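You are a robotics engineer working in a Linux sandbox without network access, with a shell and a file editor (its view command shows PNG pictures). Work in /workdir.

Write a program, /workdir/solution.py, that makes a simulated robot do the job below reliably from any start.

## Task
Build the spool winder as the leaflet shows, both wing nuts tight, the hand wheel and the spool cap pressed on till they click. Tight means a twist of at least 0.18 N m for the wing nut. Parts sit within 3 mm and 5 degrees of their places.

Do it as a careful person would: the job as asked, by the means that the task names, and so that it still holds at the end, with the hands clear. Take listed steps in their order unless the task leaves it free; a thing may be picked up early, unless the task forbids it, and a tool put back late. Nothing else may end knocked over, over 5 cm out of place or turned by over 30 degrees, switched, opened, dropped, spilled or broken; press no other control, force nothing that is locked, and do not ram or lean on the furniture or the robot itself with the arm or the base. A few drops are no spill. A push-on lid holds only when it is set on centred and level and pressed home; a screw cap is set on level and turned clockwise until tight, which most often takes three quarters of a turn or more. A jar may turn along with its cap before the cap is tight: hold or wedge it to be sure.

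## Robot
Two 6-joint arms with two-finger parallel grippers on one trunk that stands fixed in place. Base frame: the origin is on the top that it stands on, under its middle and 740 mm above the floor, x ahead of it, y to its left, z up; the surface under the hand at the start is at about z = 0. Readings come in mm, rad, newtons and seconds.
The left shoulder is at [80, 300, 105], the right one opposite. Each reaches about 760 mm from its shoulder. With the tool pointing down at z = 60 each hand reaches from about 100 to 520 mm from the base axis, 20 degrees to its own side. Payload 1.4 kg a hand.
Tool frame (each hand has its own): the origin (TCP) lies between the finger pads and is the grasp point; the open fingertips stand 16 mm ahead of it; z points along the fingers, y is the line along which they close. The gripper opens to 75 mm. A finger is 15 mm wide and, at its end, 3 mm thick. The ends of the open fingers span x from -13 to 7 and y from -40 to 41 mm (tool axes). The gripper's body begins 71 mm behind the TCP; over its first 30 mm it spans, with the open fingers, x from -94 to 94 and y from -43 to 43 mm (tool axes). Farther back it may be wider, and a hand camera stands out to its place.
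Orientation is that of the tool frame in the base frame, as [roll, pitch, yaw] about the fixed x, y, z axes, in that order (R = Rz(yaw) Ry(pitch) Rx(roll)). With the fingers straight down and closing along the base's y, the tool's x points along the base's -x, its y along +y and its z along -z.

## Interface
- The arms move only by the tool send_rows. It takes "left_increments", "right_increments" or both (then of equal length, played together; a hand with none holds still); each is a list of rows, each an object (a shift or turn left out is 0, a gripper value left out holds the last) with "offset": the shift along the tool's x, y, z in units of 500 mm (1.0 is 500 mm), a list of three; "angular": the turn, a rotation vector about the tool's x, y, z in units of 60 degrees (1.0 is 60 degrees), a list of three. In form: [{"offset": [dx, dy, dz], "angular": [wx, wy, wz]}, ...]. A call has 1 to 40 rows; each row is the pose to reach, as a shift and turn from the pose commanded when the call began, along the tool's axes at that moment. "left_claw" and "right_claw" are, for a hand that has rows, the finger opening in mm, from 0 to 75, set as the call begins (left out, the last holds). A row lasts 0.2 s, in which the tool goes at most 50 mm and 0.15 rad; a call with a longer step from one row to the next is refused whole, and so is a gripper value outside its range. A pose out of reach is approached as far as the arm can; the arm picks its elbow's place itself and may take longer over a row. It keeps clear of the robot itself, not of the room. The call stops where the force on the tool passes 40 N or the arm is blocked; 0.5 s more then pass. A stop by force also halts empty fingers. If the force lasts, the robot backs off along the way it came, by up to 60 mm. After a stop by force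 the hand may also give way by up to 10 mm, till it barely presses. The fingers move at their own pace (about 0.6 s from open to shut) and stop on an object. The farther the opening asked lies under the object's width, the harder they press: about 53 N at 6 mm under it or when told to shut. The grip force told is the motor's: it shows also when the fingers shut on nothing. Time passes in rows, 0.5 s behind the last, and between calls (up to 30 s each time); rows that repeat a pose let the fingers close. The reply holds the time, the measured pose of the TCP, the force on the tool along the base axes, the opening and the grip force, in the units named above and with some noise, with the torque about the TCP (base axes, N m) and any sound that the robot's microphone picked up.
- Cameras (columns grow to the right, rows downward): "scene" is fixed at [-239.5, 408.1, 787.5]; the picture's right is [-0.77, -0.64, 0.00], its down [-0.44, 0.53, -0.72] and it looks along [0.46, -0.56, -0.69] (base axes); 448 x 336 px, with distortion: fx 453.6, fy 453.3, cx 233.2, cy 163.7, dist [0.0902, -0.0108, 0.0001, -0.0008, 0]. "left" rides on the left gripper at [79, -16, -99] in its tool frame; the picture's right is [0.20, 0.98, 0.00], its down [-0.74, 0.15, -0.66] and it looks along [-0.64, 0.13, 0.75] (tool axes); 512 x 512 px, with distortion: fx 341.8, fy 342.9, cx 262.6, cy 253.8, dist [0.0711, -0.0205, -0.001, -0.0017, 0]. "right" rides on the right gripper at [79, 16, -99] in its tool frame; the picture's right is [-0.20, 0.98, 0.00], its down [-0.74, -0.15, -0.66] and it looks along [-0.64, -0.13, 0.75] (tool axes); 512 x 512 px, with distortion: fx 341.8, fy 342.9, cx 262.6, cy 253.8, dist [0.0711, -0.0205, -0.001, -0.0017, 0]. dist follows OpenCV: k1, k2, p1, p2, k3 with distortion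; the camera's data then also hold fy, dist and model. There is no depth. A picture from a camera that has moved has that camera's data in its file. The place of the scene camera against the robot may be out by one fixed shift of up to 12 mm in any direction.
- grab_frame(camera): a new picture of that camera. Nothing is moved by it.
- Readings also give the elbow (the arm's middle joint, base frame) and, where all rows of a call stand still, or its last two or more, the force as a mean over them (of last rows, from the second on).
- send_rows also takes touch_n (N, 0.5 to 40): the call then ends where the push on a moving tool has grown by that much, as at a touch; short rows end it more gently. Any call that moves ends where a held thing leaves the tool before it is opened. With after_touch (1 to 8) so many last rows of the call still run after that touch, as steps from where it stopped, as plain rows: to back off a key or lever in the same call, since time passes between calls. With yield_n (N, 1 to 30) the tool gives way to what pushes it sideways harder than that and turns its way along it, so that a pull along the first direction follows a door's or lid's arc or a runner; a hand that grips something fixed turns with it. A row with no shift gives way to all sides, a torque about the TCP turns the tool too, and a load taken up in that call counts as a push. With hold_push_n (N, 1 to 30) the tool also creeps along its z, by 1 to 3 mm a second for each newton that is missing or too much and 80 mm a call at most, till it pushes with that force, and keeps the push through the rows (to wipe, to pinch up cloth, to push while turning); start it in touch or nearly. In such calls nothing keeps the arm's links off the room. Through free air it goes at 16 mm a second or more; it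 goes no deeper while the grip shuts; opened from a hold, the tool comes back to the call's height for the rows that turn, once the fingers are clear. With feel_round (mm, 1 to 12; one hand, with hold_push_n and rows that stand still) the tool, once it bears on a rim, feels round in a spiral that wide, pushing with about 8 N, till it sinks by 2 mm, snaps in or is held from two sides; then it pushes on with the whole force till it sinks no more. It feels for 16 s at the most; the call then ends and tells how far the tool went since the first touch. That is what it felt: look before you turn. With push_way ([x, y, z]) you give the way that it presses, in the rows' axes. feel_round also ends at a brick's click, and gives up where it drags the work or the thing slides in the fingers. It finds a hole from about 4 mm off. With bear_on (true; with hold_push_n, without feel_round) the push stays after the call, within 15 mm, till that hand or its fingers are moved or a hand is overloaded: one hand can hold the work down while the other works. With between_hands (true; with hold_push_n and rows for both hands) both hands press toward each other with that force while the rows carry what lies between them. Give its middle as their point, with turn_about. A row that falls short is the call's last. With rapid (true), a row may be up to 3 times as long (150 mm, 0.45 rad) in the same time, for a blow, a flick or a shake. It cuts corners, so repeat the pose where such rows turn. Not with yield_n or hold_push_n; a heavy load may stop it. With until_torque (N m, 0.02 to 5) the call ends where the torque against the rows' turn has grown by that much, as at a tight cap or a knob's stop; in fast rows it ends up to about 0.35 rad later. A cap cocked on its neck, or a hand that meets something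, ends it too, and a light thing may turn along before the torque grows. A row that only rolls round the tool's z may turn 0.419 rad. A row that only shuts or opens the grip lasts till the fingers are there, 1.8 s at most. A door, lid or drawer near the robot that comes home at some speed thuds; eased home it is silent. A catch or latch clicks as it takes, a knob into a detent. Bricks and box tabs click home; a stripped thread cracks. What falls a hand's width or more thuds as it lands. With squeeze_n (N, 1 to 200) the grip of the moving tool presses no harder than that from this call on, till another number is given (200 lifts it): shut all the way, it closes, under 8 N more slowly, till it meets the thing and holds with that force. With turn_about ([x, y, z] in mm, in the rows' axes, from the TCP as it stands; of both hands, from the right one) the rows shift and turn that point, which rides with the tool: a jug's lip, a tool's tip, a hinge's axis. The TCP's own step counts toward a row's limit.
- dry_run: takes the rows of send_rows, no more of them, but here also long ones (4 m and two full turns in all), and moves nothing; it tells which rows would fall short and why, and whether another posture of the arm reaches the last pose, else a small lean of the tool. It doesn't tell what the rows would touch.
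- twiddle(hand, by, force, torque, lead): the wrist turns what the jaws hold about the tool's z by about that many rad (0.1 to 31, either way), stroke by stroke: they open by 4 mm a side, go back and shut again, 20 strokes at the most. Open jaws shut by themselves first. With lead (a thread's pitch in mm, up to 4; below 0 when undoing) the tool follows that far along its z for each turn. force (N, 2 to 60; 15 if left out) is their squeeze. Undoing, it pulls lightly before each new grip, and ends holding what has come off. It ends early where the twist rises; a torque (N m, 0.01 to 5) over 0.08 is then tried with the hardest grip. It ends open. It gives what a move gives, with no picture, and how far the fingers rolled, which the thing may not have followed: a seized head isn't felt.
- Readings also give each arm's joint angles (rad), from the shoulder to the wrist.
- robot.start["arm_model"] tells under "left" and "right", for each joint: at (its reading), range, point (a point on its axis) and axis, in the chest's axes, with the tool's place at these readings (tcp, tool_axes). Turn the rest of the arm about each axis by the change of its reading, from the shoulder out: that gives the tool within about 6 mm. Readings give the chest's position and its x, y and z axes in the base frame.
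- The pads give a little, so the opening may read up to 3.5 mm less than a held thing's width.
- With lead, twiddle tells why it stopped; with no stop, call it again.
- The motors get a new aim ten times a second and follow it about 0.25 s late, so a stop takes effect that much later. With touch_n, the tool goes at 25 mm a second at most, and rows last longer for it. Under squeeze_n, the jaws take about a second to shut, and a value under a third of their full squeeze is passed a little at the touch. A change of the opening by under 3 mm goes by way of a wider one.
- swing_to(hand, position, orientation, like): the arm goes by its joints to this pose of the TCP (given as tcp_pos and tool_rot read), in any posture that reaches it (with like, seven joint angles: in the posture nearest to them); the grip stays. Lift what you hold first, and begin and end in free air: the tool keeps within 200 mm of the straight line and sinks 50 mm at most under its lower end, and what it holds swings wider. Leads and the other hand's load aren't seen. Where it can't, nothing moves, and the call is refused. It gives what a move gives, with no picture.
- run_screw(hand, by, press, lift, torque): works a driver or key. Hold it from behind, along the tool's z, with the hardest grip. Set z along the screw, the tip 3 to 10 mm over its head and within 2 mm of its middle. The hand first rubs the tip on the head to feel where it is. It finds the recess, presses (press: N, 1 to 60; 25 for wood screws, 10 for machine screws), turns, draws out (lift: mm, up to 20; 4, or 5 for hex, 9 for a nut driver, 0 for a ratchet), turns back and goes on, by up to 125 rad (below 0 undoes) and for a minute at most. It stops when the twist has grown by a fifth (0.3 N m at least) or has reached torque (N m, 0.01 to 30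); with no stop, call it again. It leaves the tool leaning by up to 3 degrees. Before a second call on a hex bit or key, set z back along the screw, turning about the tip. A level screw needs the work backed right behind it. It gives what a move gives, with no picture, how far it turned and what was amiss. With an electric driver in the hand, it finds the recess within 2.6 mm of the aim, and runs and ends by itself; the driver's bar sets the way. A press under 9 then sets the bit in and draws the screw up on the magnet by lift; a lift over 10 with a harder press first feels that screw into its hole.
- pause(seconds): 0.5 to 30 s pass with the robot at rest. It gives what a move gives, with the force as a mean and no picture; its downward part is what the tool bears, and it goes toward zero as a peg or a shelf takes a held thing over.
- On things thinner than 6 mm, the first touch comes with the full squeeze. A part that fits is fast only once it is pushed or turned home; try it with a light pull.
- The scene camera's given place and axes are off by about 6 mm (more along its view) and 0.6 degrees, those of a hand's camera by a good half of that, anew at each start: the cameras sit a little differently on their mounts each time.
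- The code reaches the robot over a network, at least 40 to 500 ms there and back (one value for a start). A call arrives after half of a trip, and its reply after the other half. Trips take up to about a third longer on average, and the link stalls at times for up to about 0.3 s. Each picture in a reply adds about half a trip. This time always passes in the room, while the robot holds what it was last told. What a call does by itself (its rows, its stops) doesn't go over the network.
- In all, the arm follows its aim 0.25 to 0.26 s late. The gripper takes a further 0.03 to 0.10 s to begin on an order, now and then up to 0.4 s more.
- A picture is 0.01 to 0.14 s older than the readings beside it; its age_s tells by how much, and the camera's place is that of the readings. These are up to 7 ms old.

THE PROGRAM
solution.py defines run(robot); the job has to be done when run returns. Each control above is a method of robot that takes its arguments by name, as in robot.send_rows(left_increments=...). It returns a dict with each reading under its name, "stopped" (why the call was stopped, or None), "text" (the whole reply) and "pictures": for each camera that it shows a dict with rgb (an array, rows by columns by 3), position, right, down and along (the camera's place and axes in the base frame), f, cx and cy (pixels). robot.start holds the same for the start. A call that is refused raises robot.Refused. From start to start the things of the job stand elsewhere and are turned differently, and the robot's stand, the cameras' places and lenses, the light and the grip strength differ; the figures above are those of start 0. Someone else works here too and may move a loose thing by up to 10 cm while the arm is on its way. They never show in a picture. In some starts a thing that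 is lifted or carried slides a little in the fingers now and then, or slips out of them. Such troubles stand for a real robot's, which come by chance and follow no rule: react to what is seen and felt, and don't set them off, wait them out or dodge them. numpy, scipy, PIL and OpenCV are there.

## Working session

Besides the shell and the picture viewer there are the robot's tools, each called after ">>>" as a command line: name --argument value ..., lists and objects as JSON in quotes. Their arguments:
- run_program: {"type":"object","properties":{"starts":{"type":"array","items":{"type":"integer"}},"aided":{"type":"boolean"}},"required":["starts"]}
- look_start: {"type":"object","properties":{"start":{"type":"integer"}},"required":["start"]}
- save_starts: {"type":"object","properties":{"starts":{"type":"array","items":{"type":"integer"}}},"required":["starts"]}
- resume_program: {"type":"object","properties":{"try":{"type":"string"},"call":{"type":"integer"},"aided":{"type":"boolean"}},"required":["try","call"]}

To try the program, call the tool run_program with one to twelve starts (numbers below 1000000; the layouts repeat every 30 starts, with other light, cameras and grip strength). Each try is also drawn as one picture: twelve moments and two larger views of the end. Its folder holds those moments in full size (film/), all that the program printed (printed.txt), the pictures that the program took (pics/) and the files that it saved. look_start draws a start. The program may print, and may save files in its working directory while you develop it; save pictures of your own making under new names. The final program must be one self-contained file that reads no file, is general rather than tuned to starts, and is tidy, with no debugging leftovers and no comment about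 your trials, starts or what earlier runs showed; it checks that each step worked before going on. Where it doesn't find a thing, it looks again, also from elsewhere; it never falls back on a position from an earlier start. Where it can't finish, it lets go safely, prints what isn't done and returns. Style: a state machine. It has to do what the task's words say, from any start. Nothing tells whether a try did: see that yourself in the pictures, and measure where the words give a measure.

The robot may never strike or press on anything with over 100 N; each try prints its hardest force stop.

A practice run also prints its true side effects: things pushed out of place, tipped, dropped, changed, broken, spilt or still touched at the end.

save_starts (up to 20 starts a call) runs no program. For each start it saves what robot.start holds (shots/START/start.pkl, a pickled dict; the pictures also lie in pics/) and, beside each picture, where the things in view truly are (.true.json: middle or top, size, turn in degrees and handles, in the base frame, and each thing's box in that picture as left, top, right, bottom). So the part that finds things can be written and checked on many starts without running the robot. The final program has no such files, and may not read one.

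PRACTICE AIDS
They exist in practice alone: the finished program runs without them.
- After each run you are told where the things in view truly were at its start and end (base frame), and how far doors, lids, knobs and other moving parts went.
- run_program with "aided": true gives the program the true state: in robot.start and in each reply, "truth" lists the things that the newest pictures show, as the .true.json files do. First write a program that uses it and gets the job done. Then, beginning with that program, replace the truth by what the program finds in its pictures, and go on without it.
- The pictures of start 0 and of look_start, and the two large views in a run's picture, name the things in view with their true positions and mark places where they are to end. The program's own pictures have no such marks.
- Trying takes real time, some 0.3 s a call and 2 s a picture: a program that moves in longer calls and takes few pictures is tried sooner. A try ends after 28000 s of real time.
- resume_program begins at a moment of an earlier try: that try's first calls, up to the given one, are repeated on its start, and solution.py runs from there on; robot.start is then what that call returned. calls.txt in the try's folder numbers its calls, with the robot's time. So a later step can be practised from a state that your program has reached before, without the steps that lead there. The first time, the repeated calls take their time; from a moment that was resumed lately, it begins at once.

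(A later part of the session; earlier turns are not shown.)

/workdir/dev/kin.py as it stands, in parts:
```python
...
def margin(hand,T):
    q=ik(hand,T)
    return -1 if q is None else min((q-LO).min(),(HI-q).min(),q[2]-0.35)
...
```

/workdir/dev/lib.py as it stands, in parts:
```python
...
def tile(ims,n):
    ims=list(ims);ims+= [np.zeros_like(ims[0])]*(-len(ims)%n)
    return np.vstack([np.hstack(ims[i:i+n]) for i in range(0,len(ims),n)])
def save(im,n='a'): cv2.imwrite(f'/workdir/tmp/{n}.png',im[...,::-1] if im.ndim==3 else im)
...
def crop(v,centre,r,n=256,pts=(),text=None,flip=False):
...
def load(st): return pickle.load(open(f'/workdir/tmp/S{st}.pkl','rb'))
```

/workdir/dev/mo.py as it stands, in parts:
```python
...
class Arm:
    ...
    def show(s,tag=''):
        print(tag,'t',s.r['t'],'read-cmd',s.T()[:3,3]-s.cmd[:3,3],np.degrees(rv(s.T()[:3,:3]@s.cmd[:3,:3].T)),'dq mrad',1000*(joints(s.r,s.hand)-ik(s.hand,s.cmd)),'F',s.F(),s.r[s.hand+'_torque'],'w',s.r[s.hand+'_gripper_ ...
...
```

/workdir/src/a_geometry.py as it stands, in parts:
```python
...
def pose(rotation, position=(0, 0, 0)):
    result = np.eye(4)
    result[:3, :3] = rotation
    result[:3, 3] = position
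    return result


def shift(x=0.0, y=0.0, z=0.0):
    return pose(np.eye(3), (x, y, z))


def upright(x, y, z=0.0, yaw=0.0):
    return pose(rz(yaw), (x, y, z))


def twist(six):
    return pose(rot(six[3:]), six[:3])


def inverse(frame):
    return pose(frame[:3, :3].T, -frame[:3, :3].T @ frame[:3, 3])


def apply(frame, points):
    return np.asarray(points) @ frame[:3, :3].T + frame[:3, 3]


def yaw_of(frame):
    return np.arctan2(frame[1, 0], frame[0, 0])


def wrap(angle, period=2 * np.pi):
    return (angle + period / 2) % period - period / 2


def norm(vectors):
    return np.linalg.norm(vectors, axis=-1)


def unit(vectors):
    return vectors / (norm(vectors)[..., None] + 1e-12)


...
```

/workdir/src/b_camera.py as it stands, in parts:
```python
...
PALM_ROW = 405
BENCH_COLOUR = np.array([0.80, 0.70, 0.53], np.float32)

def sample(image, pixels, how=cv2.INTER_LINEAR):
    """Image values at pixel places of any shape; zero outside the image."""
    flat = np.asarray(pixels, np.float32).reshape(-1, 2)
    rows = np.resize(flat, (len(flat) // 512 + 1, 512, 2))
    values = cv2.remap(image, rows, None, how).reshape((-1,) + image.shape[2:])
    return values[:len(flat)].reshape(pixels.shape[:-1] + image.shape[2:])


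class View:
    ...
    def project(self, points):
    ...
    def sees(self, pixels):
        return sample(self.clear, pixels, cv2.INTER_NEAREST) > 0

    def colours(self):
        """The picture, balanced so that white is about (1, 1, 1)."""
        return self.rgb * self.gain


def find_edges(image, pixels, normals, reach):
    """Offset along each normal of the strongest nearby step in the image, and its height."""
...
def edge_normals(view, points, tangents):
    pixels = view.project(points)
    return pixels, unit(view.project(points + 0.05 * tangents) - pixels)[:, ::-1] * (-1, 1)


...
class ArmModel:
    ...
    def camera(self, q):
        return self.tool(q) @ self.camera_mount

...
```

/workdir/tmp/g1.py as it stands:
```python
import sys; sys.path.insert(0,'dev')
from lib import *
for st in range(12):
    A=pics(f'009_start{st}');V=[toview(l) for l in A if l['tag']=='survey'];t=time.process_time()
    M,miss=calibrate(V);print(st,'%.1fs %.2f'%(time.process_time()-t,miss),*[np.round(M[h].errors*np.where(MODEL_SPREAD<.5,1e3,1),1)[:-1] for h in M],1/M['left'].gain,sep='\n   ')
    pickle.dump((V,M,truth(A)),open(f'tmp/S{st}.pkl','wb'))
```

```bash
cd /workdir && cat > tmp/g2.py <<'E'
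import sys; sys.path.insert(0,'dev')
from lib import *
from scipy.optimize import minimize
names=['crank gear','small idler gear','large idler gear','spindle gear','winder pillar','wing nut','spool collar','hand wheel','empty sample spool','spool cap','guide post','guide roller','steel axle']
rows=[];AL={}
for st in range(12):
    V,M,T=load(st)
    # align truth by saturation maps
    S=[]
    for v in V:
        c=np.log(v.colours()/BENCH_COLOUR+.03);S.append(cv2.GaussianBlur(((norm(np.diff(c,axis=2))>.45)*v.clear).astype('f4'),(0,0),6))
    P=np.array([[*t['centre'][:2],min(t['centre'][2],12)] for t in T if t['name'] in('crank gear','small idler gear','large idler gear','spool collar','guide roller','spool cap')])
    def f(x): Q=apply(upright(x[0],x[1],0,x[2]/300),P);return -sum(sample(s,v.project(Q)).sum() for s,v in zip(S,V))
    x=min(([0,y,w] for y in(-6,0,6) for w in range(-18,19,3)),key=f);x=minimize(f,x,method='Nelder-Mead',options=dict(initial_simplex=np.vstack([x,x+2*np.eye(3)]))).x
    print(st,x);AL[st]=A=upright(x[0],x[1],0,x[2]/300)
    row=[]
    for n in names:
        ts=[t for t in T if t['name']==n]
        if not ts: row.append(np.zeros((110,110,3),'u1'));continue
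        p=apply(A,ts[0]['centre']);v=max(V,key=lambda v:(v.sees(v.project(p+np.array([[12,0,0],[-12,0,0],[0,12,0],[0,-12,0]]))).all(),-norm(v.eye-p)))
        row.append(crop(v,p,max(ts[0]['size'][:2]+[30])*.8*342/norm(v.eye-p),110))
    rows+=row
pickle.dump(AL,open('tmp/AL.pkl','wb'))
save(tile(rows,13))
E
python3 tmp/g2.py | paste - - - -
```

```text
0 [  9.79  11.76 -15.27]	1 [ 1.59 -5.   11.63]	2 [ 6.38 11.   -2.95]	3 [-18.84  -7.78  10.72]
4 [ 0.18  9.36 -4.46]	5 [ 3.77 -3.4   3.07]	6 [-13.4    1.94  -9.55]	7 [-2.12  4.53  0.45]
8 [-3.08  5.65 -3.23]	9 [-11.24  -1.24   1.7 ]	10 [-0.24  6.68 -6.96]	11 [-1.33  4.49 -1.51]
```

View /workdir/tmp/a.png

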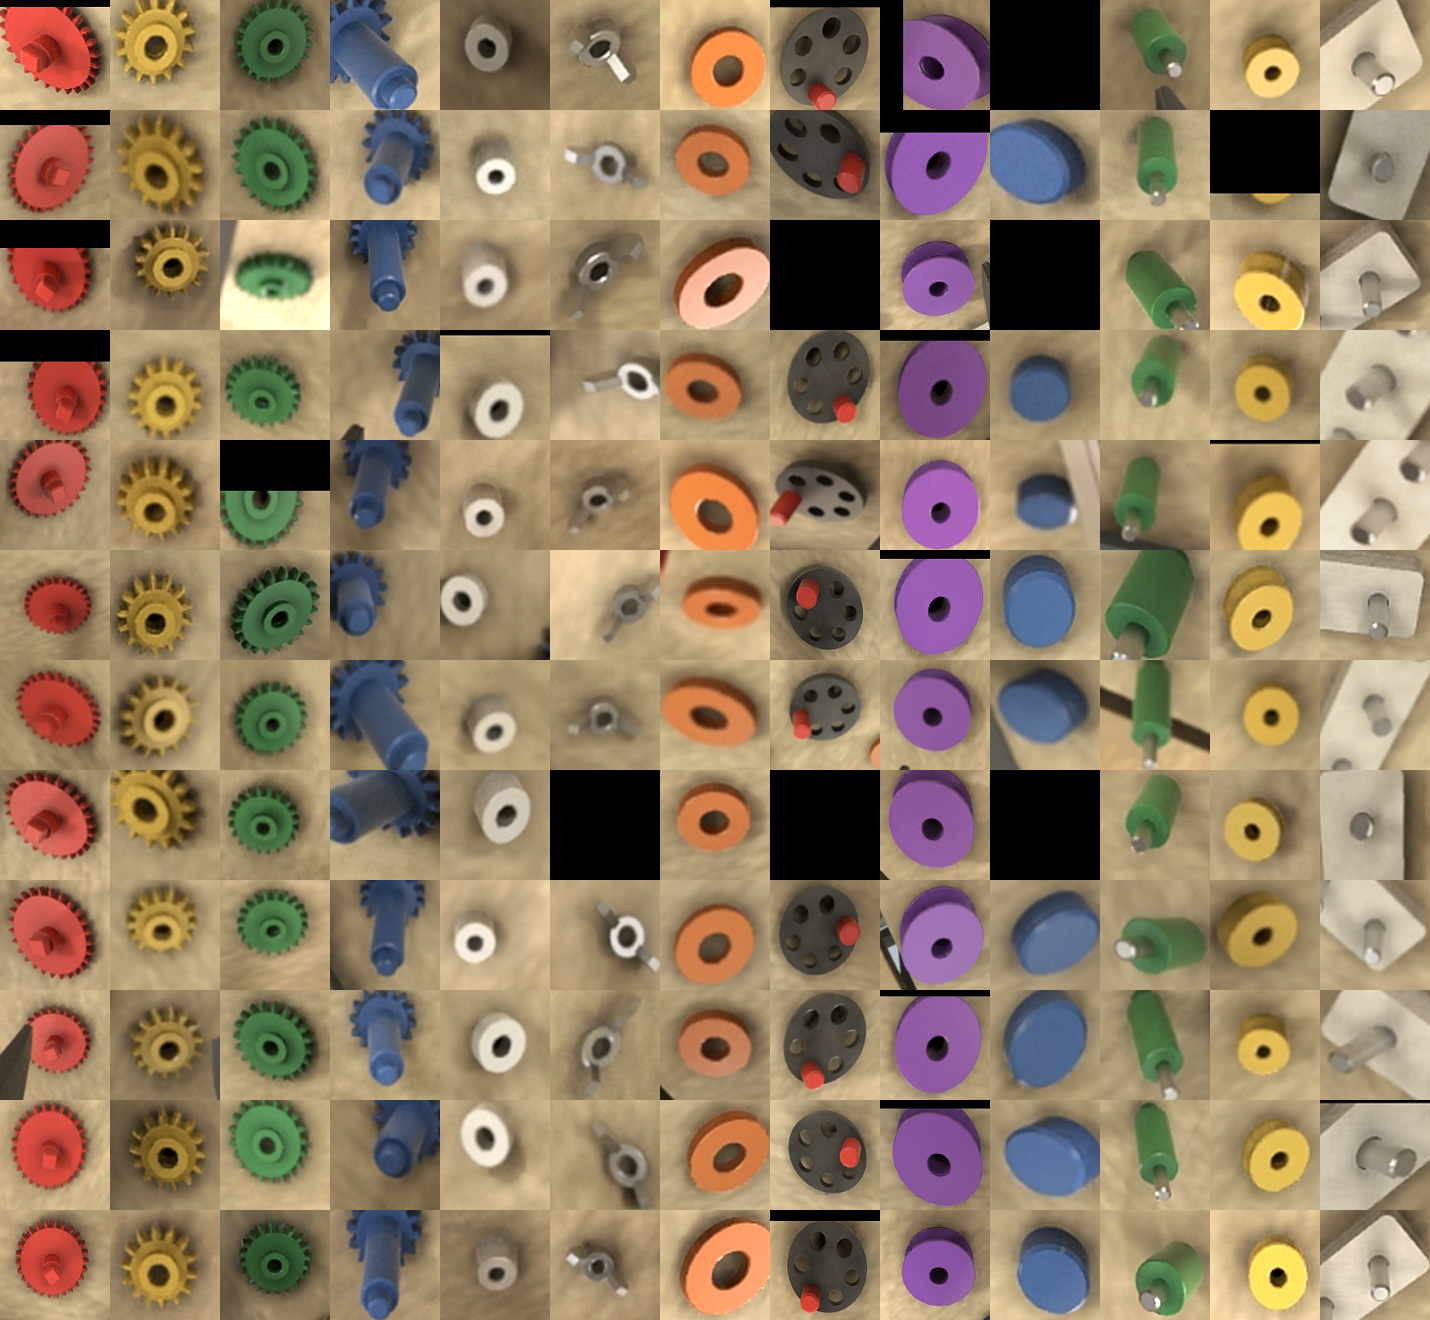

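```bash
cd /workdir && cat > src/c_shapes.py <<'E'
# ---------------------------------------------------------------- the parts


@dataclass(frozen=True)
class Solid:
    """An upright prism over a rounded rectangle; a bore is only its mouth, at `top`."""
    half_x: float
    half_y: float
    corner: float
    bottom: float
    top: float
    x: float = 0.0
    y: float = 0.0
    chamfer: float = 0.0
    colour: str = ""
    bore: bool = False
    crisp: bool = True

    def outside(self, points):
        """Distance of points from the outline, seen from above; negative inside."""
        gap = np.abs(points[..., :2] - (self.x, self.y)) - (self.half_x - self.corner, self.half_y - self.corner)
        dx, dy = gap[..., 0], gap[..., 1]
        return np.hypot(np.maximum(dx, 0), np.maximum(dy, 0)) + np.minimum(np.maximum(dx, dy), 0) - self.corner

    def distance(self, points):
        return np.maximum(self.outside(points), np.maximum(points[..., 2] - self.top, self.bottom - points[..., 2]))

    @lru_cache(maxsize=None)
    def outline(self):
        """Points round the outline at z = 0, and their outward normals."""
        points, normals = [], []
        inner = np.array([self.half_x - self.corner, self.half_y - self.corner, 0])
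        count = int(np.clip(1.3 * self.corner, 5, 16)) if self.corner > 1.5 else 0
        corners = [inner * signs for signs in ((1, 1, 0), (-1, 1, 0), (-1, -1, 0), (1, -1, 0), (1, 1, 0))]
        for quarter in range(4):
            for i in range(count):
                normals.append(rz((quarter + (i + 0.5) / count) * np.pi / 2)[:, 0])
                points.append(corners[quarter] + self.corner * normals[-1])
            side = corners[quarter + 1] - corners[quarter]
            steps = int(2.5 * np.sqrt(norm(side)))
            for i in range(steps):
                normals.append(rz((quarter + 1) * np.pi / 2)[:, 0])
                points.append(corners[quarter] + side * (i + 0.5) / steps)
        return np.array(points) + (self.x, self.y, 0), np.array(normals)


def disc(radius, bottom, top, **more):
    return Solid(radius, radius, radius, bottom, top, **more)


def bore(radius, level, x=0.0, y=0.0):
    return disc(radius, level, level, x=x, y=y, bore=True)


@dataclass(frozen=True, eq=False)
class Kind:
    name: str
    colour: str
    solids: tuple
    period: float = 0.0     # turn after which it looks the same; 0 if it is round
    teeth: int = 0

    @property
    def height(self):
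        return max(solid.top for solid in self.solids)

    @property
    def radius(self):
        return max(norm(solid.outline()[0]).max() for solid in self.solids)


PLATE, ROW = 12.0, 18.0
AXLE_X, STUD_X, POST_Y = (-56.0, -16.0, 18.0, 52.0), (-100.0, 100.0), -38.0
HOLDER_X = (-64.0, -32.0, 0.0, 32.0, 64.0)

BASE = Kind("base", "slate", (
    Solid(115, 54, 6, 0, PLATE), bore(5.05, PLATE, 0, POST_Y), *(bore(4, PLATE, x, ROW) for x in AXLE_X),
    *(disc(3, PLATE, 45, x=x, y=ROW, chamfer=0.8, colour="steel") for x in STUD_X)), period=2 * np.pi)
HOLDER = Kind("axle holder", "white", (Solid(83, 16, 4, 0, 14), *(bore(4.5, 14, x) for x in HOLDER_X)), period=np.pi)
AXLE = Kind("axle", "steel", (disc(4, 0, 34, chamfer=1),))
CRANK = Kind("crank gear", "red", (
    disc(27.5, 0, 10, crisp=False), disc(7, 10, 25), Solid(5, 5, 0, 25, 36, chamfer=1)), period=np.pi / 2, teeth=26)
SMALL_IDLER = Kind("small idler", "yellow", (
    disc(15.5, 0, 10, crisp=False), disc(8, 10, 15, chamfer=0.4), bore(4.2, 15)), teeth=14)
LARGE_IDLER = Kind("large idler", "green", (
    disc(21.5, 0, 10, crisp=False), disc(8, 10, 15, chamfer=0.4), bore(4.2, 15)), teeth=20)
SPINDLE = Kind("spindle gear", "blue", (
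    disc(15.5, 0, 10, crisp=False), disc(7, 10, 59, chamfer=1), disc(4, 59, 67, chamfer=1)), teeth=14)
PILLAR = Kind("pillar", "white", (disc(8, 0, 16, chamfer=0.4), bore(3.3, 16)))
BRIDGE = Kind("bridge", "white", (
    Solid(111, 13, 4, 0, 8), *(bore(3.4, 8, x) for x in STUD_X),
    *(bore(r, 8, x) for r, x in zip((7.3, 4.3, 4.3, 7.3), AXLE_X))), period=2 * np.pi)
NUT = Kind("wing nut", "steel", (
    disc(7, 0, 7, chamfer=1), bore(3, 7), *(Solid(4.5, 1.3, 0, 4, 15, x=x, crisp=False) for x in (-11, 11))), period=np.pi)
COLLAR = Kind("collar", "orange", (disc(18, 0, 8, chamfer=0.4), bore(7.3, 8)))
WHEEL = Kind("hand wheel", "dark", (
    disc(28, 9, 19, chamfer=0.5), disc(12, 0, 9, crisp=False), disc(6, 19, 41, x=20, chamfer=1, colour="red"),
    *(bore(5, 19, 18 * np.cos(a), 18 * np.sin(a)) for a in np.arange(1, 6) * np.pi / 3)), period=2 * np.pi)
SPOOL = Kind("spool", "purple", (disc(29, 24, 26), disc(29, 0, 2), disc(15, 2, 24, crisp=False), bore(7.3, 26)))
CAP = Kind("spool cap", "blue", (disc(13, 0, 13, chamfer=1),))
POST = Kind("guide post", "green", (
    disc(8, 10, 48, chamfer=0.4), disc(5, 0, 10), disc(3, 48, 64, chamfer=0.8, colour="steel")))
ROLLER = Kind("guide roller", "yellow", (disc(11, 0, 14, chamfer=0.4), bore(3.3, 14)))


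@dataclass(eq=False)
class Body:
    """A thing in the room; its frame has the origin under its middle and z up its axis."""
    kind: Kind
    frame: np.ndarray

    @property
    def place(self):
        return self.frame[:3, 3]

    def distance(self, points):
        local = apply(inverse(self.frame), points)
        return np.min([solid.distance(local) for solid in self.kind.solids if not solid.bore], 0)

    def hides(self, points, eye, margin):
        """Which points are behind this body, grown by the margin."""
        inward = inverse(self.frame)
        points, eye = apply(inward, points), apply(inward, eye)
        hidden = np.zeros(len(points), bool)
        rise = eye[2] - points[:, 2] + 1e-9
        for solid in self.kind.solids:
            if not solid.bore:
                enter = np.clip((solid.bottom - margin - points[:, 2]) / rise, 0, 1)
                leave = np.clip((solid.top + margin - solid.chamfer * (margin < 0) - points[:, 2]) / rise, 0, 1)
                way = eye[:2] - points[:, :2]
                nearest = (((solid.x, solid.y) - points[:, :2]) * way).sum(1) / ((way * way).sum(1) + 1e-9)
                nearest = np.clip(nearest, np.minimum(enter, leave), np.maximum(enter, leave))
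                crossing = points[:, :2] + np.array([enter, nearest, leave])[..., None] * way
                hidden |= (enter != leave) & (solid.outside(crossing).min(0) < margin)
        return hidden

    def edges(self, eye):
        """Points and directions of the edges that face the eye."""
        eye = apply(inverse(self.frame), eye)
        points, tangents = [], []
        for solid in self.kind.solids:
            if not solid.crisp:
                continue
            rim, normals = solid.outline()
            along = np.cross(UP, normals)
            facing = ((eye - rim) * normals).sum(1)
            inset = np.where(facing > 0, 1, facing + eye[2] - solid.top < 0)[:, None] * solid.chamfer
            points.append(rim - inset * normals + (solid.top - solid.chamfer + inset) * UP)
            tangents.append(along)
            if solid.bore:
                continue
            front = facing * (solid.top - solid.bottom) > 1.2 * norm(eye - rim)
            points.append(rim[front] + solid.bottom * UP)
            tangents.append(along[front])
            towards = (eye - (solid.x, solid.y, 0)) * (1, 1, 0)
            if solid.corner == solid.half_x and norm(towards) > 1.5 * solid.corner:
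                count = int(0.7 * (solid.top - solid.bottom) * norm(towards) / norm(eye))
                levels = np.linspace(solid.bottom, solid.top - solid.chamfer, count + 2)[1:-1, None] * UP
                for angle in np.arccos(solid.corner / norm(towards)) * np.array([1, -1]):
                    points.append((solid.x, solid.y, 0) + solid.corner * rz(angle) @ unit(towards) + levels)
                    tangents.append(np.tile(np.sign(angle) * UP, (count, 1)))
        return apply(self.frame, np.vstack(points)), np.vstack(tangents) @ self.frame[:3, :3].T


def visible(view, points, body, others):
    seen = view.sees(view.project(points)) & ~body.hides(points, view.eye, -0.3)
    sight = unit(body.place - view.eye)
    for other in others:
        size = body.kind.radius + body.kind.height + other.kind.radius + other.kind.height
        if norm(np.cross(other.place - view.eye, sight)) < size:
            seen &= ~other.hides(points, view.eye, 1.0) | (other.distance(points) < 1.0)
    return seen


def fit(view, body, spread, others=(), reaches=(6, 3, 2, 2), axes=np.eye(3)):
    """Moves a body's frame onto its edges in a picture; also gives the share of edges that were found.

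    `spread` tells how far it may shift along, and turn about, each of the given axes.
    """
    image = np.sqrt(view.colours())
    middle = apply(body.frame, body.kind.height / 2 * UP)
    about = pose(axes, middle)
    change, moved, share = np.zeros(6), body, 0.0
    for reach in reaches:
        points, tangents = moved.edges(view.eye)
        seen = visible(view, points, moved, others)
        if seen.sum() < 8:
            return body.frame, 0.0
        points = points[seen]
        pixels, normals = edge_normals(view, points, tangents[seen])
        offset, contrast = find_edges(image, pixels, normals, reach)
        push = ((view.project(points + 0.01 * np.eye(3)[:, None]) - pixels) * normals).sum(2).T / 0.01
        slopes = np.hstack([push @ axes, np.cross(points - middle, push) @ axes])
        trust = np.clip(contrast / 0.05, 0, 1) ** 2 / (1 + (3 * offset / reach) ** 2) ** 2
        stiffness = np.maximum(spread, 1e-6) ** -2.0
        change += np.linalg.solve((slopes.T * trust) @ slopes + np.diag(stiffness),
                                  slopes.T @ (trust * offset) - stiffness * change)
        moved = Body(body.kind, about @ twist(change) @ inverse(about) @ body.frame)
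        share = np.mean((np.abs(offset) < 1.2) & (contrast > 0.02))
    return moved.frame, share


E
cat >> dev/lib.py <<'E'
TN={'winder base':BASE,'axle holder':HOLDER,'steel axle':AXLE,'crank gear':CRANK,'small idler gear':SMALL_IDLER,'large idler gear':LARGE_IDLER,'spindle gear':SPINDLE,'winder pillar':PILLAR,'winder bridge':BRIDGE,'wing nut':NUT,'spool collar':COLLAR,'hand wheel':WHEEL,'empty sample spool':SPOOL,'spool cap':CAP,'guide post':POST,'guide roller':ROLLER}
def tbodies(T,A=np.eye(4)): return [Body(TN[t['name']],A@upright(*t['centre'][:2],t['foot_top_z'][0],t['yaw']*DEG)) for t in T if t['name'] in TN]
def overlay(v,b,n=256,others=(),text=None,r=None,more=()):
    pts=[]
    for bb in (b,*more):
        P,_=bb.edges(v.eye);pts.append(v.project(P[visible(v,P,bb,[o for o in others if o is not bb])]))
    c=apply(b.frame,b.kind.height/2*UP)
    return crop(v,c,r or max(b.kind.radius,b.kind.height/2.4)*1.35*342/norm(v.eye-c),n,pts,text)
E
cat > tmp/g3.py <<'E'
import sys; sys.path.insert(0,'dev')
from lib import *
AL=pickle.load(open('tmp/AL.pkl','rb'));H={}
for st in (0,1,2,4,6,7,9,10,11):
    V,M,T=load(st)
    for v in V:
        hsv=cv2.cvtColor(cv2.GaussianBlur(v.colours(),(0,0),1),cv2.COLOR_RGB2HSV)
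        B=tbodies(T,AL[st])
        for b in B:
            if b.kind in(AXLE,NUT): continue
            s=b.kind.solids[0];rim,n=s.outline();P=apply(b.frame,rim-n*min(s.half_y*.35,6)+s.top*UP*(.6 if b.kind in(POST,PILLAR) else 1));u=v.project(P)
            if v.sees(u).all() and norm(v.eye-b.place)<450: H.setdefault(b.kind.name,[]).append(np.median((sample(hsv,u)+(30,0,0))%360-(30,0,0),0))
        H.setdefault('bench',[]).extend(np.median(hsv[a:a+60,c:c+170].reshape(-1,3),0) for a in(0,60,120) for c in(0,170,340))
for k,h in H.items(): print('%-14s'%k,len(h),*np.percentile(h,[2,10,50,90,98],axis=0).T)
E
python3 tmp/g3.py
```

```text
bench          2430 [ 35.02  36.07  38.01  40.62 173.85] [0.03 0.19 0.33 0.37 0.4 ] [0.4  0.53 0.78 0.93 1.03]
large idler    39 [103.46 107.35 114.63 117.58 118.99] [0.26 0.3  0.4  0.42 0.43] [0.39 0.47 0.53 0.61 0.7 ]
spindle gear   47 [213.02 216.09 217.76 219.5  220.42] [0.25 0.31 0.4  0.44 0.47] [0.3  0.31 0.39 0.49 0.56]
pillar         106 [34.53 35.11 38.97 41.03 43.31] [0.12 0.14 0.19 0.27 0.32] [0.52 0.61 0.74 0.95 1.04]
guide post     27 [ 74.56  89.02 102.53 107.58 110.03] [0.33 0.37 0.45 0.47 0.48] [0.32 0.34 0.43 0.53 0.62]
small idler    48 [38.7  39.36 40.76 41.71 42.27] [0.54 0.59 0.64 0.68 0.69] [0.51 0.53 0.65 0.75 0.8 ]
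crank gear     27 [4.99 5.11 5.86 6.47 6.64] [0.58 0.65 0.71 0.73 0.74] [0.59 0.67 0.77 0.88 0.91]
bridge         14 [36.22 36.78 39.64 41.54 46.99] [0.11 0.12 0.15 0.17 0.17] [0.74 0.76 0.89 0.94 0.97]
hand wheel     19 [32.17 34.52 36.84 38.15 38.64] [0.16 0.16 0.18 0.22 0.22] [0.27 0.29 0.36 0.5  0.58]
guide roller   28 [39.45 40.41 42.29 43.99 44.33] [0.47 0.54 0.61 0.65 0.66] [0.71 0.78 0.87 1.02 1.05]
collar         25 [19.51 20.97 22.04 23.35 25.74] [0.38 0.53 0.64 0.7  0.72] [0.72 0.74 0.9  1.07 1.1 ]
base           3 [ 69.16  75.36 106.4  128.29 132.67] [0.03 0.03 0.03 0.04 0.04] [0.39 0.39 0.42 0.44 0.44]
spool          19 [279.12 279.61 285.44 288.91 291.8 ] [0.22 0.26 0.43 0.49 0.5 ] [0.65 0.67 0.72 0.82 0.88]
spool cap      13 [216.08 216.37 217.16 222.16 225.97] [0.15 0.25 0.41 0.45 0.46] [0.51 0.53 0.65 0.76 0.83]
axle holder    2 [41.41 41.52 42.06 42.61 42.72] [0.14 0.14 0.15 0.15 0.15] [0.76 0.77 0.83 0.89 0.9 ]
```

```bash
cd /workdir && sed -i 's/BENCH_COLOUR = np.array(\[0.80, 0.70, 0.53\]/BENCH_COLOUR = np.array([0.80, 0.74, 0.625]/' src/b_camera.py && python3 tmp/g1.py >/dev/null && cat > tmp/g4.py <<'E'
import sys; sys.path.insert(0,'dev')
from lib import *
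ims=[]
for st,i in ((0,3),(2,3),(4,15),(9,16)):
    V,M,T=load(st);v=V[i]
    c=cv2.GaussianBlur(v.colours(),(0,0),1.0);l=np.log(c+.02);w=(l[...,0]-l[...,2])
    ims+=[np.clip(v.colours()*230,0,255).astype('u1')[:400],cv2.applyColorMap(np.clip((w+.25)/.75*255,0,255).astype('u1'),cv2.COLORMAP_TURBO)[:400,:,::-1]]
save(cv2.resize(tile(ims,4),None,fx=.76,fy=.76,interpolation=cv2.INTER_AREA))
E
python3 tmp/g4.py
```

```text
(no output)
```

View /workdir/tmp/a.png

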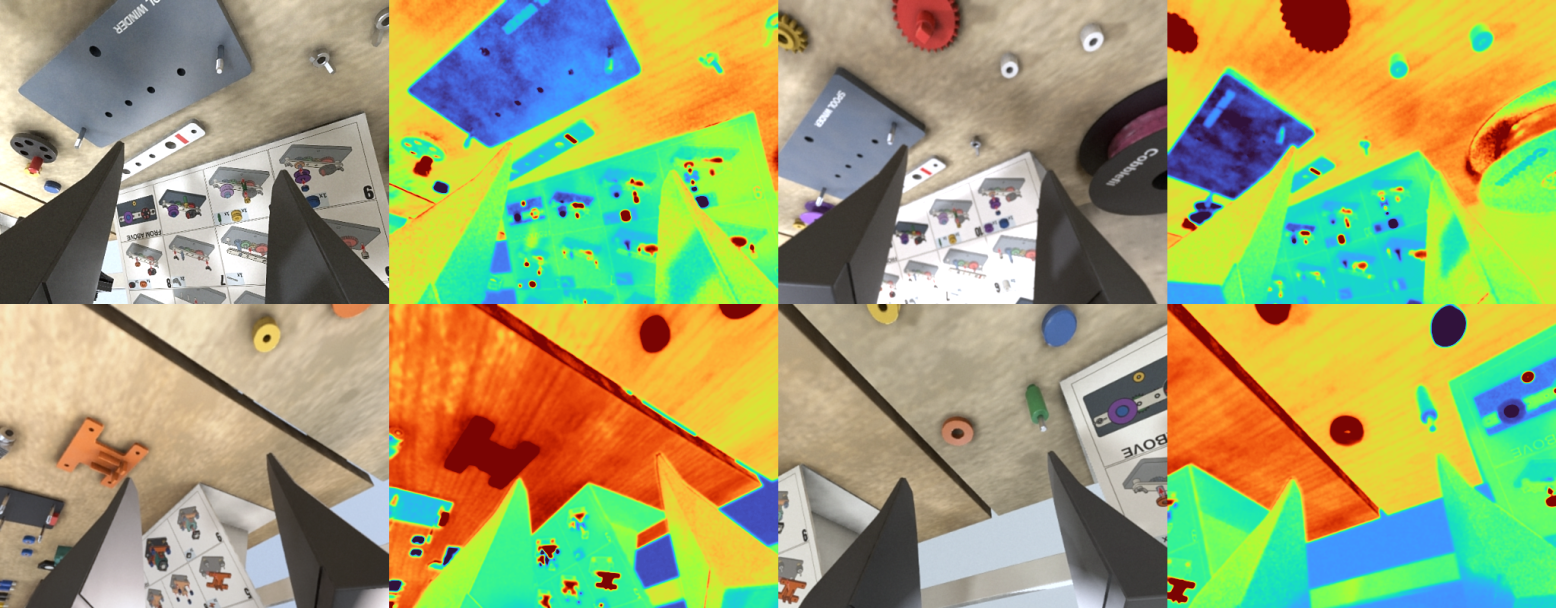

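```bash
cd /workdir && cat > src/d_finding.py <<'E'
# ---------------------------------------------------------------- finding things

CELL = 2.5
BENCH_AREA = np.array([(20.0, -780.0), (700.0, 520.0)])
# Direction of each paint in log-colour space, its width, and the strength from which it counts.
PAINTS = {"red": (6, 17, 0.36), "orange": (39, 15, 0.34), "yellow": (78, 16, 0.37),
          "green": (140, 30, 0.22), "blue": (-125, 25, 0.27), "purple": (-60, 20, 0.2)}


def ramp(value, low, high):
    return np.clip((value - low) / (high - low), 0, 1)


@lru_cache(maxsize=40)
def smoothed(view):
    return cv2.GaussianBlur(view.rgb, (0, 0), 1.0)


def likeness(colour, rgb):
    """How much balanced colours are of the named colour, from 0 to 1."""
    red, green, blue = np.moveaxis(np.log(rgb + 0.02), -1, 0)
    warmth, cast, light = red - blue, 2 * green - red - blue, rgb[..., 1]
    if colour in PAINTS:
        hue, width, strength = PAINTS[colour]
        off_hue = np.abs(wrap(np.arctan2(green - blue, red - green) / DEG - hue, 360))
        return ramp(off_hue, width + 5, width - 3) * ramp(np.hypot(green - blue, red - green) - strength, -0.06, 0.06)
    if colour == "bench":
        return ramp(warmth, 0.13, 0.19) * ramp(warmth, 0.62, 0.52) * ramp(np.abs(cast - 0.08), 0.2, 0.14)
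    plain = ramp(np.abs(cast), 0.22, 0.14)
    if colour == "slate":
        return plain * ramp(warmth, 0.0, -0.06) * ramp(warmth, -0.42, -0.32) * ramp(light, 0.9, 0.8)
    grey = plain * ramp(warmth, 0.21, 0.13) * ramp(warmth, -0.16, -0.08)
    return grey * {"white": ramp(light, 0.35, 0.55), "dark": ramp(light, 0.8, 0.55), "steel": 1}[colour]


def ground_grid(area):
    return np.stack(np.meshgrid(*(np.arange(low, high, CELL) for low, high in area.T), 0.0, indexing="ij"), -1)[:, :, 0]


def mosaic(views, colour, level, area):
    """Evidence, from -1 to 1, for a colour on a level plane; 0 where nothing was seen."""
    grid = ground_grid(area).astype(np.float32) + np.float32(level * UP)
    evidence, total = np.zeros((2,) + grid.shape[:2])
    for view in views:
        low, high = ((view.eye[:2] + 250 * view.camera[:2, 2] + [[-330], [330]] - area[0]) / CELL).clip(0).astype(int)
        window = slice(low[0], high[0]), slice(low[1], high[1])
        if grid[window].size:
            pixels = view.project(grid[window])
            seen = view.sees(pixels)
            weight = ((view.eye[2] - level) / norm(grid[window][seen] - view.eye)) ** 4
            if len(weight):
                evidence[window][seen] += weight * (2 * likeness(colour, sample(smoothed(view), pixels[seen]) * view.gain) - 1)
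                total[window][seen] += weight
    return evidence / (total + 0.005)


def footprint_peaks(kind, views, area, count):
    """Frames at which the first solid of a kind fits the mosaic of its colour best."""
    solid = kind.solids[0]
    plate = solid.half_x > solid.half_y
    evidence = mosaic(views, kind.colour, solid.top if plate else 0.3 * solid.bottom + 0.7 * solid.top, area)
    half = CELL * np.ceil((np.hypot(solid.half_x, solid.half_y) + 10) / CELL)
    patch = ground_grid(np.array([(-half, -half), (half + 1, half + 1)]))
    best, best_yaw = np.full(evidence.shape, -np.inf), np.zeros(evidence.shape)
    for yaw in np.arange(0, np.pi, 3 * DEG if plate else np.pi):
        gap = solid.outside(patch @ rz(yaw))
        inside, ring = gap < 0, (gap > 2) & (gap < 10)
        score = cv2.filter2D(np.float32(evidence), -1, np.float32(inside / inside.sum() - ring / ring.sum()),
                             borderType=cv2.BORDER_CONSTANT)
        best_yaw[score > best] = yaw
        best = np.maximum(best, score)
    grid, frames = ground_grid(area), []
    while len(frames) < count and best.max() > 0.3:
        peak = np.unravel_index(best.argmax(), best.shape)
        frames.append(pose(rz(best_yaw[peak]), grid[peak]))
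        best[norm(grid - grid[peak]) < solid.half_x + 10] = 0
    return frames


def probes(body, eye):
    """Points near a body, grouped by what a ray from the eye through them should show."""
    middle = apply(body.frame, body.kind.height / 2 * UP)
    sight = unit(middle - eye)
    across = np.linalg.svd(sight[None])[2][1:]
    size = 1.15 * np.hypot(body.kind.radius, body.kind.height / 2) + 4
    steps = np.linspace(-size, size, int(np.clip(1.3 * size, 30, 110)))
    points = middle + np.array(np.meshgrid(steps, steps)).reshape(2, -1).T @ across
    beyond = eye + 3 * (points - eye)
    near = body.hides(beyond, eye, 4.0)
    points, beyond = points[near], beyond[near]
    groups = {"around": ~body.hides(beyond, eye, 0.7), "bore": np.zeros(len(points), bool)}
    local, local_eye = apply(inverse(body.frame), points), apply(inverse(body.frame), eye)
    for solid in sorted(body.kind.solids, key=lambda s: (s.top, s.bore)):
        if solid.bore:
            way = (solid.top - local_eye[2]) / (local[:, 2:] - local_eye[2])
            name, hit = "bore", solid.outside(local_eye + way * (local - local_eye)) < 0
        else:
            alone = Body(replace(body.kind, solids=(solid,)), body.frame)
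            name, hit = solid.colour or body.kind.colour, alone.hides(beyond, eye, -0.3)
        groups = {key: members & ~hit for key, members in groups.items()}
        groups[name] = groups.get(name, False) | hit
    return {name: points[members][::members.sum() // 200 + 1] for name, members in groups.items() if members.any()}


def resemblance(view, body, shifts):
    """For each shift of a body: how well the picture shows it there (up to 1), and how much of it is in view."""
    shown = {}
    for name, points in probes(body, view.eye).items():
        pixels = view.project(points + shifts[:, None])
        shown[name] = sample(smoothed(view), pixels) * view.gain, view.sees(pixels)

    def mean(name, values, unseen=0.5):
        return ((values * shown[name][1]).sum(1) + unseen) / (shown[name][1].sum(1) + 1)

    colour = body.kind.colour
    inside, around = shown[colour][0], shown["around"][0]
    score = mean(colour, likeness(colour, inside)) - mean("around", likeness(colour, around))
    score *= 0.6 + 0.4 * mean("around", likeness("bench", around))
    if "red" in shown and colour != "red":
        score *= 0.4 + 0.6 * mean("red", likeness("red", shown["red"][0]))
    if "bore" in shown:
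        darker = 1 - shown["bore"][0].max(-1) / mean(colour, inside.max(-1))[:, None]
        score *= 0.6 + 0.4 * mean("bore", ramp(darker, 0.0, 0.25))
    return score, shown[colour][1].mean(1)


def shifts_within(reach, step):
    steps = np.arange(-reach, reach + 0.01, step)
    return np.array(list(product(steps, steps, [0.0])))


def settle(body, views):
    """The frame near a body's own that its nearest pictures agree on most, and their agreement."""
    kind = body.kind
    rim = apply(body.frame, kind.solids[0].outline()[0] + kind.solids[0].top * UP)
    worth = [view.sees(view.project(rim)).mean() ** 3 / norm(view.eye - body.place) for view in views]
    views = [views[i] for i in np.argsort(worth)[:-5:-1] if worth[i] > 1e-4]
    if kind.solids[0].half_x > kind.solids[0].half_y:
        rounds = [(np.add.outer(np.arange(0, kind.period, np.pi), (-DEG, 0, DEG)).ravel(), 4.5, 1.5, 3),
                  ((-0.4 * DEG, 0, 0.4 * DEG), 1, 1, 4)]
    elif kind in (NUT, WHEEL):
        rounds = [(np.arange(0, kind.period, 20 * DEG), 6, 2, 2), ((-7 * DEG, 0, 7 * DEG), 2, 1, 4)]
    else:
        rounds = [((0,), 2 * round(3 + kind.height / 9), 2, 2), ((0,), 2, 1, 4)]
    frame, best = body.frame, 0.0
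    for turns, reach, step, used in rounds:
        shifts, start, best = shifts_within(reach, step), frame, 0.0
        for turn in turns:
            turned = Body(kind, start @ pose(rz(turn)))
            total, weights = np.zeros(len(shifts)), 0.02
            for view in views[:used]:
                score, in_view = resemblance(view, turned, shifts)
                weight = (in_view * 200 / norm(view.eye - turned.place)) ** 2
                total, weights = total + weight * score, weights + weight
            if (total / weights).max() > best:
                best, frame = (total / weights).max(), shift(*shifts[(total / weights).argmax()]) @ turned.frame
        if best < 0.15:
            break
    return frame, best


def detect(kind, views, area=BENCH_AREA, count=5):
    """Upright things of a kind on the bench, as (agreement, frame), best first."""
    found = [settle(Body(kind, frame), views) for frame in footprint_peaks(kind, views, area, count)]
    return sorted(((score, frame) for frame, score in found), key=lambda hit: -hit[0])


E
cat > tmp/g5.py <<'E'
import sys; sys.path.insert(0,'dev')
from lib import *
AL=pickle.load(open('tmp/AL.pkl','rb'));DET={}
K=[BASE,HOLDER,BRIDGE,CRANK,SMALL_IDLER,LARGE_IDLER,SPINDLE,PILLAR,NUT,COLLAR,WHEEL,SPOOL,CAP,POST,ROLLER]
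print('   '+' '.join('%-9s'%k.name[-9:] for k in K))
for st in map(int,sys.argv[1:]):
    V,M,T=load(st);B=tbodies(T,AL[st]);t=time.process_time();o='%2d '%st;D=[];bad=''
    for k in K:
        n=2 if k in(PILLAR,NUT) else 1
        h=detect(k,V,count=10 if n==2 else 4)+[(0,np.eye(4))]*3;tb=[b for b in B if b.kind is k]
        ok=sum(any(norm(b.place-f[:3,3])<20 for b in tb) for s,f in h[:n])>=min(n,len(tb))
        o+='%2d/%2d%s    '%(100*h[n-1][0],100*h[n][0],' ' if ok else '!');D+=[(K.index(k),f,s,i<n) for i,(s,f) in enumerate(h[:n+1])]
        if not ok: bad+=f'\n     {k.name} {[b.place[:2].round() for b in tb]} {[(round(s,2),f[:2,3].round()) for s,f in h[:n+1]]}'
    print(o,'%.0fs'%(time.process_time()-t),bad,flush=True);pickle.dump(D,open(f'tmp/D{st}.pkl','wb'))
E
python3 tmp/g5.py 0 1 2 3 4 5 > tmp/o1 & python3 tmp/g5.py 6 7 8 9 10 11 > tmp/o2; wait; cat tmp/o1 tmp/o2
```

```text
   base      le holder bridge    rank gear all idler rge idler ndle gear pillar    wing nut  collar    and wheel spool     spool cap uide post de roller
 0 84/21     79/37     80/25     87/ 0     76/29     82/15     69/25     67/32     54/50     83/26     72/ 9     91/ 9     56/43     92/49     69/57      13s 
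 1 83/20     64/37     79/33     85/ 0     77/59     79/23     63/57!    59/31     45/44     92/29     62/ 9     88/ 7     83/46     89/46     81/58      13s 
     spindle gear [array([ 74., 146.])] [(np.float64(0.63), array([ 187., -282.])), (np.float64(0.57), array([ 75., 147.]))]
 2 86/27     85/44     86/31     88/13     73/42     74/25     73/47     77/31     57/47     62/28     60/ 6     89/14     82/63     90/50     80/54      15s 
 3 84/23     87/43     83/34     88/14     73/49     79/19     61/40     57/31     50/42     92/29     66/12     93/ 5     74/55     82/51     88/44      15s 
 4 84/23     81/41     82/35     87/18     81/47     76/19     65/23     66/33     44/40!    93/30     66/ 7     94/ 8     52/51     83/51     82/56      16s 
     wing nut [array([413.,  -7.]), array([409., 111.])] [(np.float64(0.52), array([408., 106.])), (np.float64(0.45), array([138., 124.])), (np.float64(0.41), array([415., -11.]))]
 5 84/20     75/41     77/26     87/ 6     75/50     79/26     70/45     71/40     49/42     88/29     69/13     91/ 0     80/58     93/48     92/57      16s 
   base      le holder bridge    rank gear all idler rge idler ndle gear pillar    wing nut  collar    and wheel spool     spool cap uide post de roller
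 6 86/24     83/39     89/29     88/21     73/47     80/32     73/50     68/32     50/44!    88/13     71/ 8     92/ 8     77/62     86/86     87/49      13s 
     wing nut [array([ 447., -198.]), array([344., -18.])] [(np.float64(0.57), array([348., -18.])), (np.float64(0.51), array([  71., -208.])), (np.float64(0.45), array([ 229., -268.]))]
 7 83/26     87/48     84/29     86/ 6     66/47     78/16     56/48     75/31     65/45     78/27     62/14     89/ 9     79/47     90/51     88/43      14s 
 8 78/19     63/42     83/33     88/ 0     66/47     74/16     68/33     58/40     73/44     92/28     73/19     87/ 7     64/60     86/46     86/53      14s 
 9 87/24     81/39     84/28     87/ 0     73/46     82/24     70/39     70/38     55/46     50/27     70/ 9     95/ 8     84/58     88/49     79/57      15s 
10 86/19     75/38     86/33     87/ 0     80/47     79/12     70/55     78/34     53/46     94/30     63/16     88/ 7     82/61     92/48     89/54      16s 
11 86/24     83/40     81/33     87/14     79/49     81/20     74/33     79/33     63/37     95/29     70/ 8     90/ 8     63/61     85/15     92/53      17s 
```

```bash
cd /workdir && cat > tmp/g6.py <<'E'
import sys; sys.path.insert(0,'dev')
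from lib import *
K=[BASE,HOLDER,BRIDGE,CRANK,SMALL_IDLER,LARGE_IDLER,SPINDLE,PILLAR,NUT,COLLAR,WHEEL,SPOOL,CAP,POST,ROLLER]
# average gradient strength in (r,z) space around the axis, over views and starts
acc={}
rs=np.arange(0,32,.125);zs=np.arange(-3,72,.25);an=np.arange(0,2*np.pi,np.pi/18)
for st in (0,2,3,5,7,8,9,10,11):
    V,M,T=load(st);D=pickle.load(open(f'tmp/D{st}.pkl','rb'));out=[]
    for ki,f,s,ok in D:
        k=K[ki]
        if not ok: continue
        vs=[v for v in V if v.sees(v.project(apply(f,k.solids[0].outline()[0]))).mean()>.6 and norm(v.eye-f[:3,3])<380]
        F=[fit(v,Body(k,f),(3,3,0,0,0,.05*(k.period>2)),reaches=(4,3,2,2)) for v in vs]
        if not F: continue
        P=np.array([g[:3,3] for g,s in F]);f=upright(*np.median(P,0),yaw_of(f)+np.median([wrap(yaw_of(g)-yaw_of(f)) for g,s in F]));out.append((ki,f))
        acc.setdefault(k.name,[]).append((len(F),np.median(norm(P-f[:3,3])),np.mean([s for g,s in F])))
    pickle.dump(out,open(f'tmp/F{st}.pkl','wb'))
    B=tbodies(T);A=pickle.load(open('tmp/AL.pkl','rb'))[st]
    pr=np.array([(b.place[:2],f[:2,3]) for ki,f in out for b in B if b.kind is K[ki] and norm(apply(A,b.place)-f[:3,3])<25])
    a,b=pr[:,0]@[1,1j],pr[:,1]@[1,1j];c=np.polyfit(a,b,1);print(st,len(a),'scale %.4f yaw %.1f'%(abs(c[0]),1e3*np.angle(c[0])),np.round(np.polyval(c,60)-60,1),'res',np.round(np.sort(abs(np.polyval(c,a)-b))[[len(a)//2,-2,-1]],1))
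for k,a in acc.items(): print(k,np.mean(a,0))
E
python3 tmp/g6.py
```

```text
0 15 scale 0.9988 yaw -32.9 (8+1j) res [0.5 0.7 0.7]
2 12 scale 0.9978 yaw 5.1 (4.8+2j) res [0.6 0.9 1.5]
3 16 scale 1.0006 yaw 10.9 (-8.2+0j) res [0.5 0.7 0.9]
5 16 scale 0.9984 yaw -9.6 (10.9+2.8j) res [0.4 0.9 1.1]
7 12 scale 0.9978 yaw 8.3 (-8.2+2.3j) res [0.4 0.8 0.9]
8 16 scale 0.9999 yaw 9.9 (-6.3-2j) res [0.4 0.8 1.1]
9 17 scale 0.9980 yaw 5.3 (-11.8-1.2j) res [0.4 0.9 1. ]
10 17 scale 0.9981 yaw -6.4 (-2.9+2j) res [0.4 1.  1.2]
11 16 scale 0.9978 yaw 6.0 (-1.7+0.2j) res [0.6 0.8 1.6]
base [4.11 0.46 0.55]
axle holder [3.22 0.14 0.47]
bridge [2.78 0.07 0.65]
crank gear [3.56 0.17 0.68]
small idler [4.22 0.12 0.93]
large idler [4.62 0.14 0.92]
spindle gear [4.67 0.2  0.83]
pillar [4.39 0.2  0.92]
wing nut [4.06 0.23 0.82]
collar [2.62 0.11 0.99]
hand wheel [3.   0.14 0.78]
spool [2.67 0.2  0.97]
spool cap [2.89 0.17 0.81]
guide post [2.67 0.18 0.83]
guide roller [3.22 0.12 0.96]
```

```bash
cd /workdir && cat > tmp/g7.py <<'E'
import sys; sys.path.insert(0,'dev')
from lib import *
K=[BASE,HOLDER,BRIDGE,CRANK,SMALL_IDLER,LARGE_IDLER,SPINDLE,PILLAR,NUT,COLLAR,WHEEL,SPOOL,CAP,POST,ROLLER]
obs={}
for st in (0,2,3,5,7,8,9,10,11):
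    V,M,T=load(st)
    for ki,f in pickle.load(open(f'tmp/F{st}.pkl','rb')):
        k=K[ki];vs=[v for v in V if v.sees(v.project(apply(f,k.solids[0].outline()[0]))).mean()>.4 and norm(v.eye-f[:3,3])<380]
        if len(vs)>1: obs.setdefault(ki,[]).append([f,vs])
for ki in map(int,sys.argv[1:]):
    k=K[ki];O=obs[ki];ns=len(k.solids)
    for R in (5,4,3,2,2):
        A=[];b=[];W=[]
        for j,(f,vs) in enumerate(O):
            body=Body(k,f)
            for v in vs:
                im=np.sqrt(v.colours())
                for si,s in enumerate(k.solids):
                    if not s.crisp: continue
                    P,Tn=Body(replace(k,solids=(s,)),f).edges(v.eye);m=visible(v,P,body,());P=P[m]
                    if not len(P): continue
                    px,n=edge_normals(v,P,Tn[m]);off,c=find_edges(im,px,n,R);push=((v.project(P+.01*np.eye(3)[:,None])-px)*n).sum(2).T/.01@f[:3,:3]
                    L=apply(inverse(f),P);rn=np.array([(s.outside(L+e*.01)-s.outside(L))/.01 for e in np.eye(3)]).T
                    J=np.zeros((len(P),6*ns+3*len(O)));top=L[:,2]>s.top-s.chamfer-1e-3;bot=(L[:,2]<s.bottom+1e-3)&~top
                    if s.half_x==s.half_y: J[:,6*si]=(push*rn).sum(1)
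                    else: J[:,6*si]=push[:,0]*rn[:,0];J[:,6*si+5]=push[:,1]*rn[:,1]
                    J[:,6*si+1]=push[:,2]*top;J[:,6*si+2]=push[:,2]*bot*(s.bottom>0)
                    if s.x or s.y: J[:,6*si+3:6*si+5]=push[:,:2]
                    J[:,6*ns+3*j:][:,:3]=np.c_[push[:,:2],np.cross(L,push)[:,2]*.02*(k.period>2)]
                    A.append(J);b.append(off);W.append(np.clip(c/.05,0,1)**2/(1+(2*off/R)**2)**2)
        A=np.vstack(A);b=np.concatenate(b);W=np.concatenate(W);x=np.linalg.solve((A.T*W)@A+np.eye(A.shape[1]),A.T@(W*b))
        for j,o in enumerate(O): d=x[6*ns+3*j:];o[0]=o[0]@upright(d[0],d[1],0,d[2]*.02)
        k=replace(k,solids=tuple(replace(s,half_x=s.half_x+d[0],half_y=s.half_y+(d[0] if s.half_x==s.half_y else d[5]),corner=s.corner+d[0]*(s.corner==s.half_x),top=s.top+d[1],bottom=s.bottom+(d[1] if s.bore else d[2]),x=s.x+d[3],y=s.y+d[4]) for s,d in zip(k.solids,x[:6*ns].reshape(-1,6))))
    print(k.name,'res %.2f'%np.median(np.abs(b)),' | '.join(('o ' if s.bore else '')+'r%.2f%s z%.1f..%.1f'%(s.half_x,'' if s.half_x==s.half_y else 'x%.2f'%s.half_y,s.bottom,s.top)+(' @%.1f,%.1f'%(s.x,s.y) if s.x or s.y else '') for s in k.solids if s.crisp))
E
python3 tmp/g7.py 0 3 4 5 6 7 8 > tmp/o1 & python3 tmp/g7.py 1 2 9 10 11 12 13 14 > tmp/o2; wait; cat tmp/o1 tmp/o2
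```

```text
base res 0.35 r114.72x53.79 z0.0..13.8 | o r4.78 z14.0..14.0 @0.1,-38.0 | o r3.67 z14.0..14.0 @-55.9,17.9 | o r3.69 z14.0..14.0 @-15.9,18.0 | o r3.70 z14.0..14.0 @18.0,17.9 | o r3.69 z14.1..14.1 @52.0,18.0 | r2.72 z13.9..44.5 @-99.9,18.0 | r2.72 z14.2..44.8 @99.9,17.9
crank gear res 0.54 r6.61 z9.8..25.5 | r5.08 z24.7..35.6
small idler res 0.40 r8.24 z14.8..14.9 | o r3.86 z14.7..14.7
large idler res 0.51 r8.11 z14.3..14.6 | o r3.83 z14.6..14.6
spindle gear res 0.38 r6.76 z10.0..58.7 | r4.51 z57.7..65.4
pillar res 0.27 r8.14 z0.0..15.2 | o r2.91 z15.4..15.4
wing nut res 0.44 r6.67 z0.0..5.4 | o r3.06 z7.2..7.2
axle holder res 0.49 r82.78x16.03 z0.0..14.1 | o r5.11 z14.0..14.0 @-65.2,0.0 | o r4.53 z14.3..14.3 @-31.2,0.0 | o r4.54 z14.0..14.0 | o r4.57 z14.3..14.3 @32.7,0.0 | o r4.59 z14.4..14.4 @64.7,0.1
bridge res 0.27 r110.08x12.72 z0.0..7.7 | o r3.07 z7.9..7.9 @-99.9,-0.1 | o r3.05 z7.9..7.9 @99.9,0.0 | o r7.38 z7.9..7.9 @-55.9,-0.1 | o r4.35 z7.9..7.9 @-16.0,-0.0 | o r4.36 z7.9..7.9 @18.0,-0.0 | o r7.37 z7.9..7.9 @51.9,-0.0
collar res 0.21 r18.01 z0.0..7.0 | o r7.21 z7.1..7.1
hand wheel res 0.26 r28.09 z11.7..18.3 | r6.30 z18.8..40.9 @18.9,-0.0 | o r5.33 z18.8..18.8 @8.9,15.6 | o r5.33 z18.8..18.8 @-8.9,15.6 | o r5.32 z18.8..18.8 @-17.9,0.1 | o r5.34 z18.7..18.7 @-9.0,-15.5 | o r5.39 z18.7..18.7 @8.9,-15.5
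spool res 0.22 r28.93 z24.6..25.3 | r28.83 z0.0..0.2 | o r7.22 z25.8..25.8
spool cap res 0.49 r12.94 z0.0..11.4
guide post res 0.29 r7.77 z9.6..46.7 | r4.31 z0.0..10.0 | r2.92 z47.0..63.5
guide roller res 0.26 r11.04 z0.0..13.1 | o r2.85 z13.3..13.3
```

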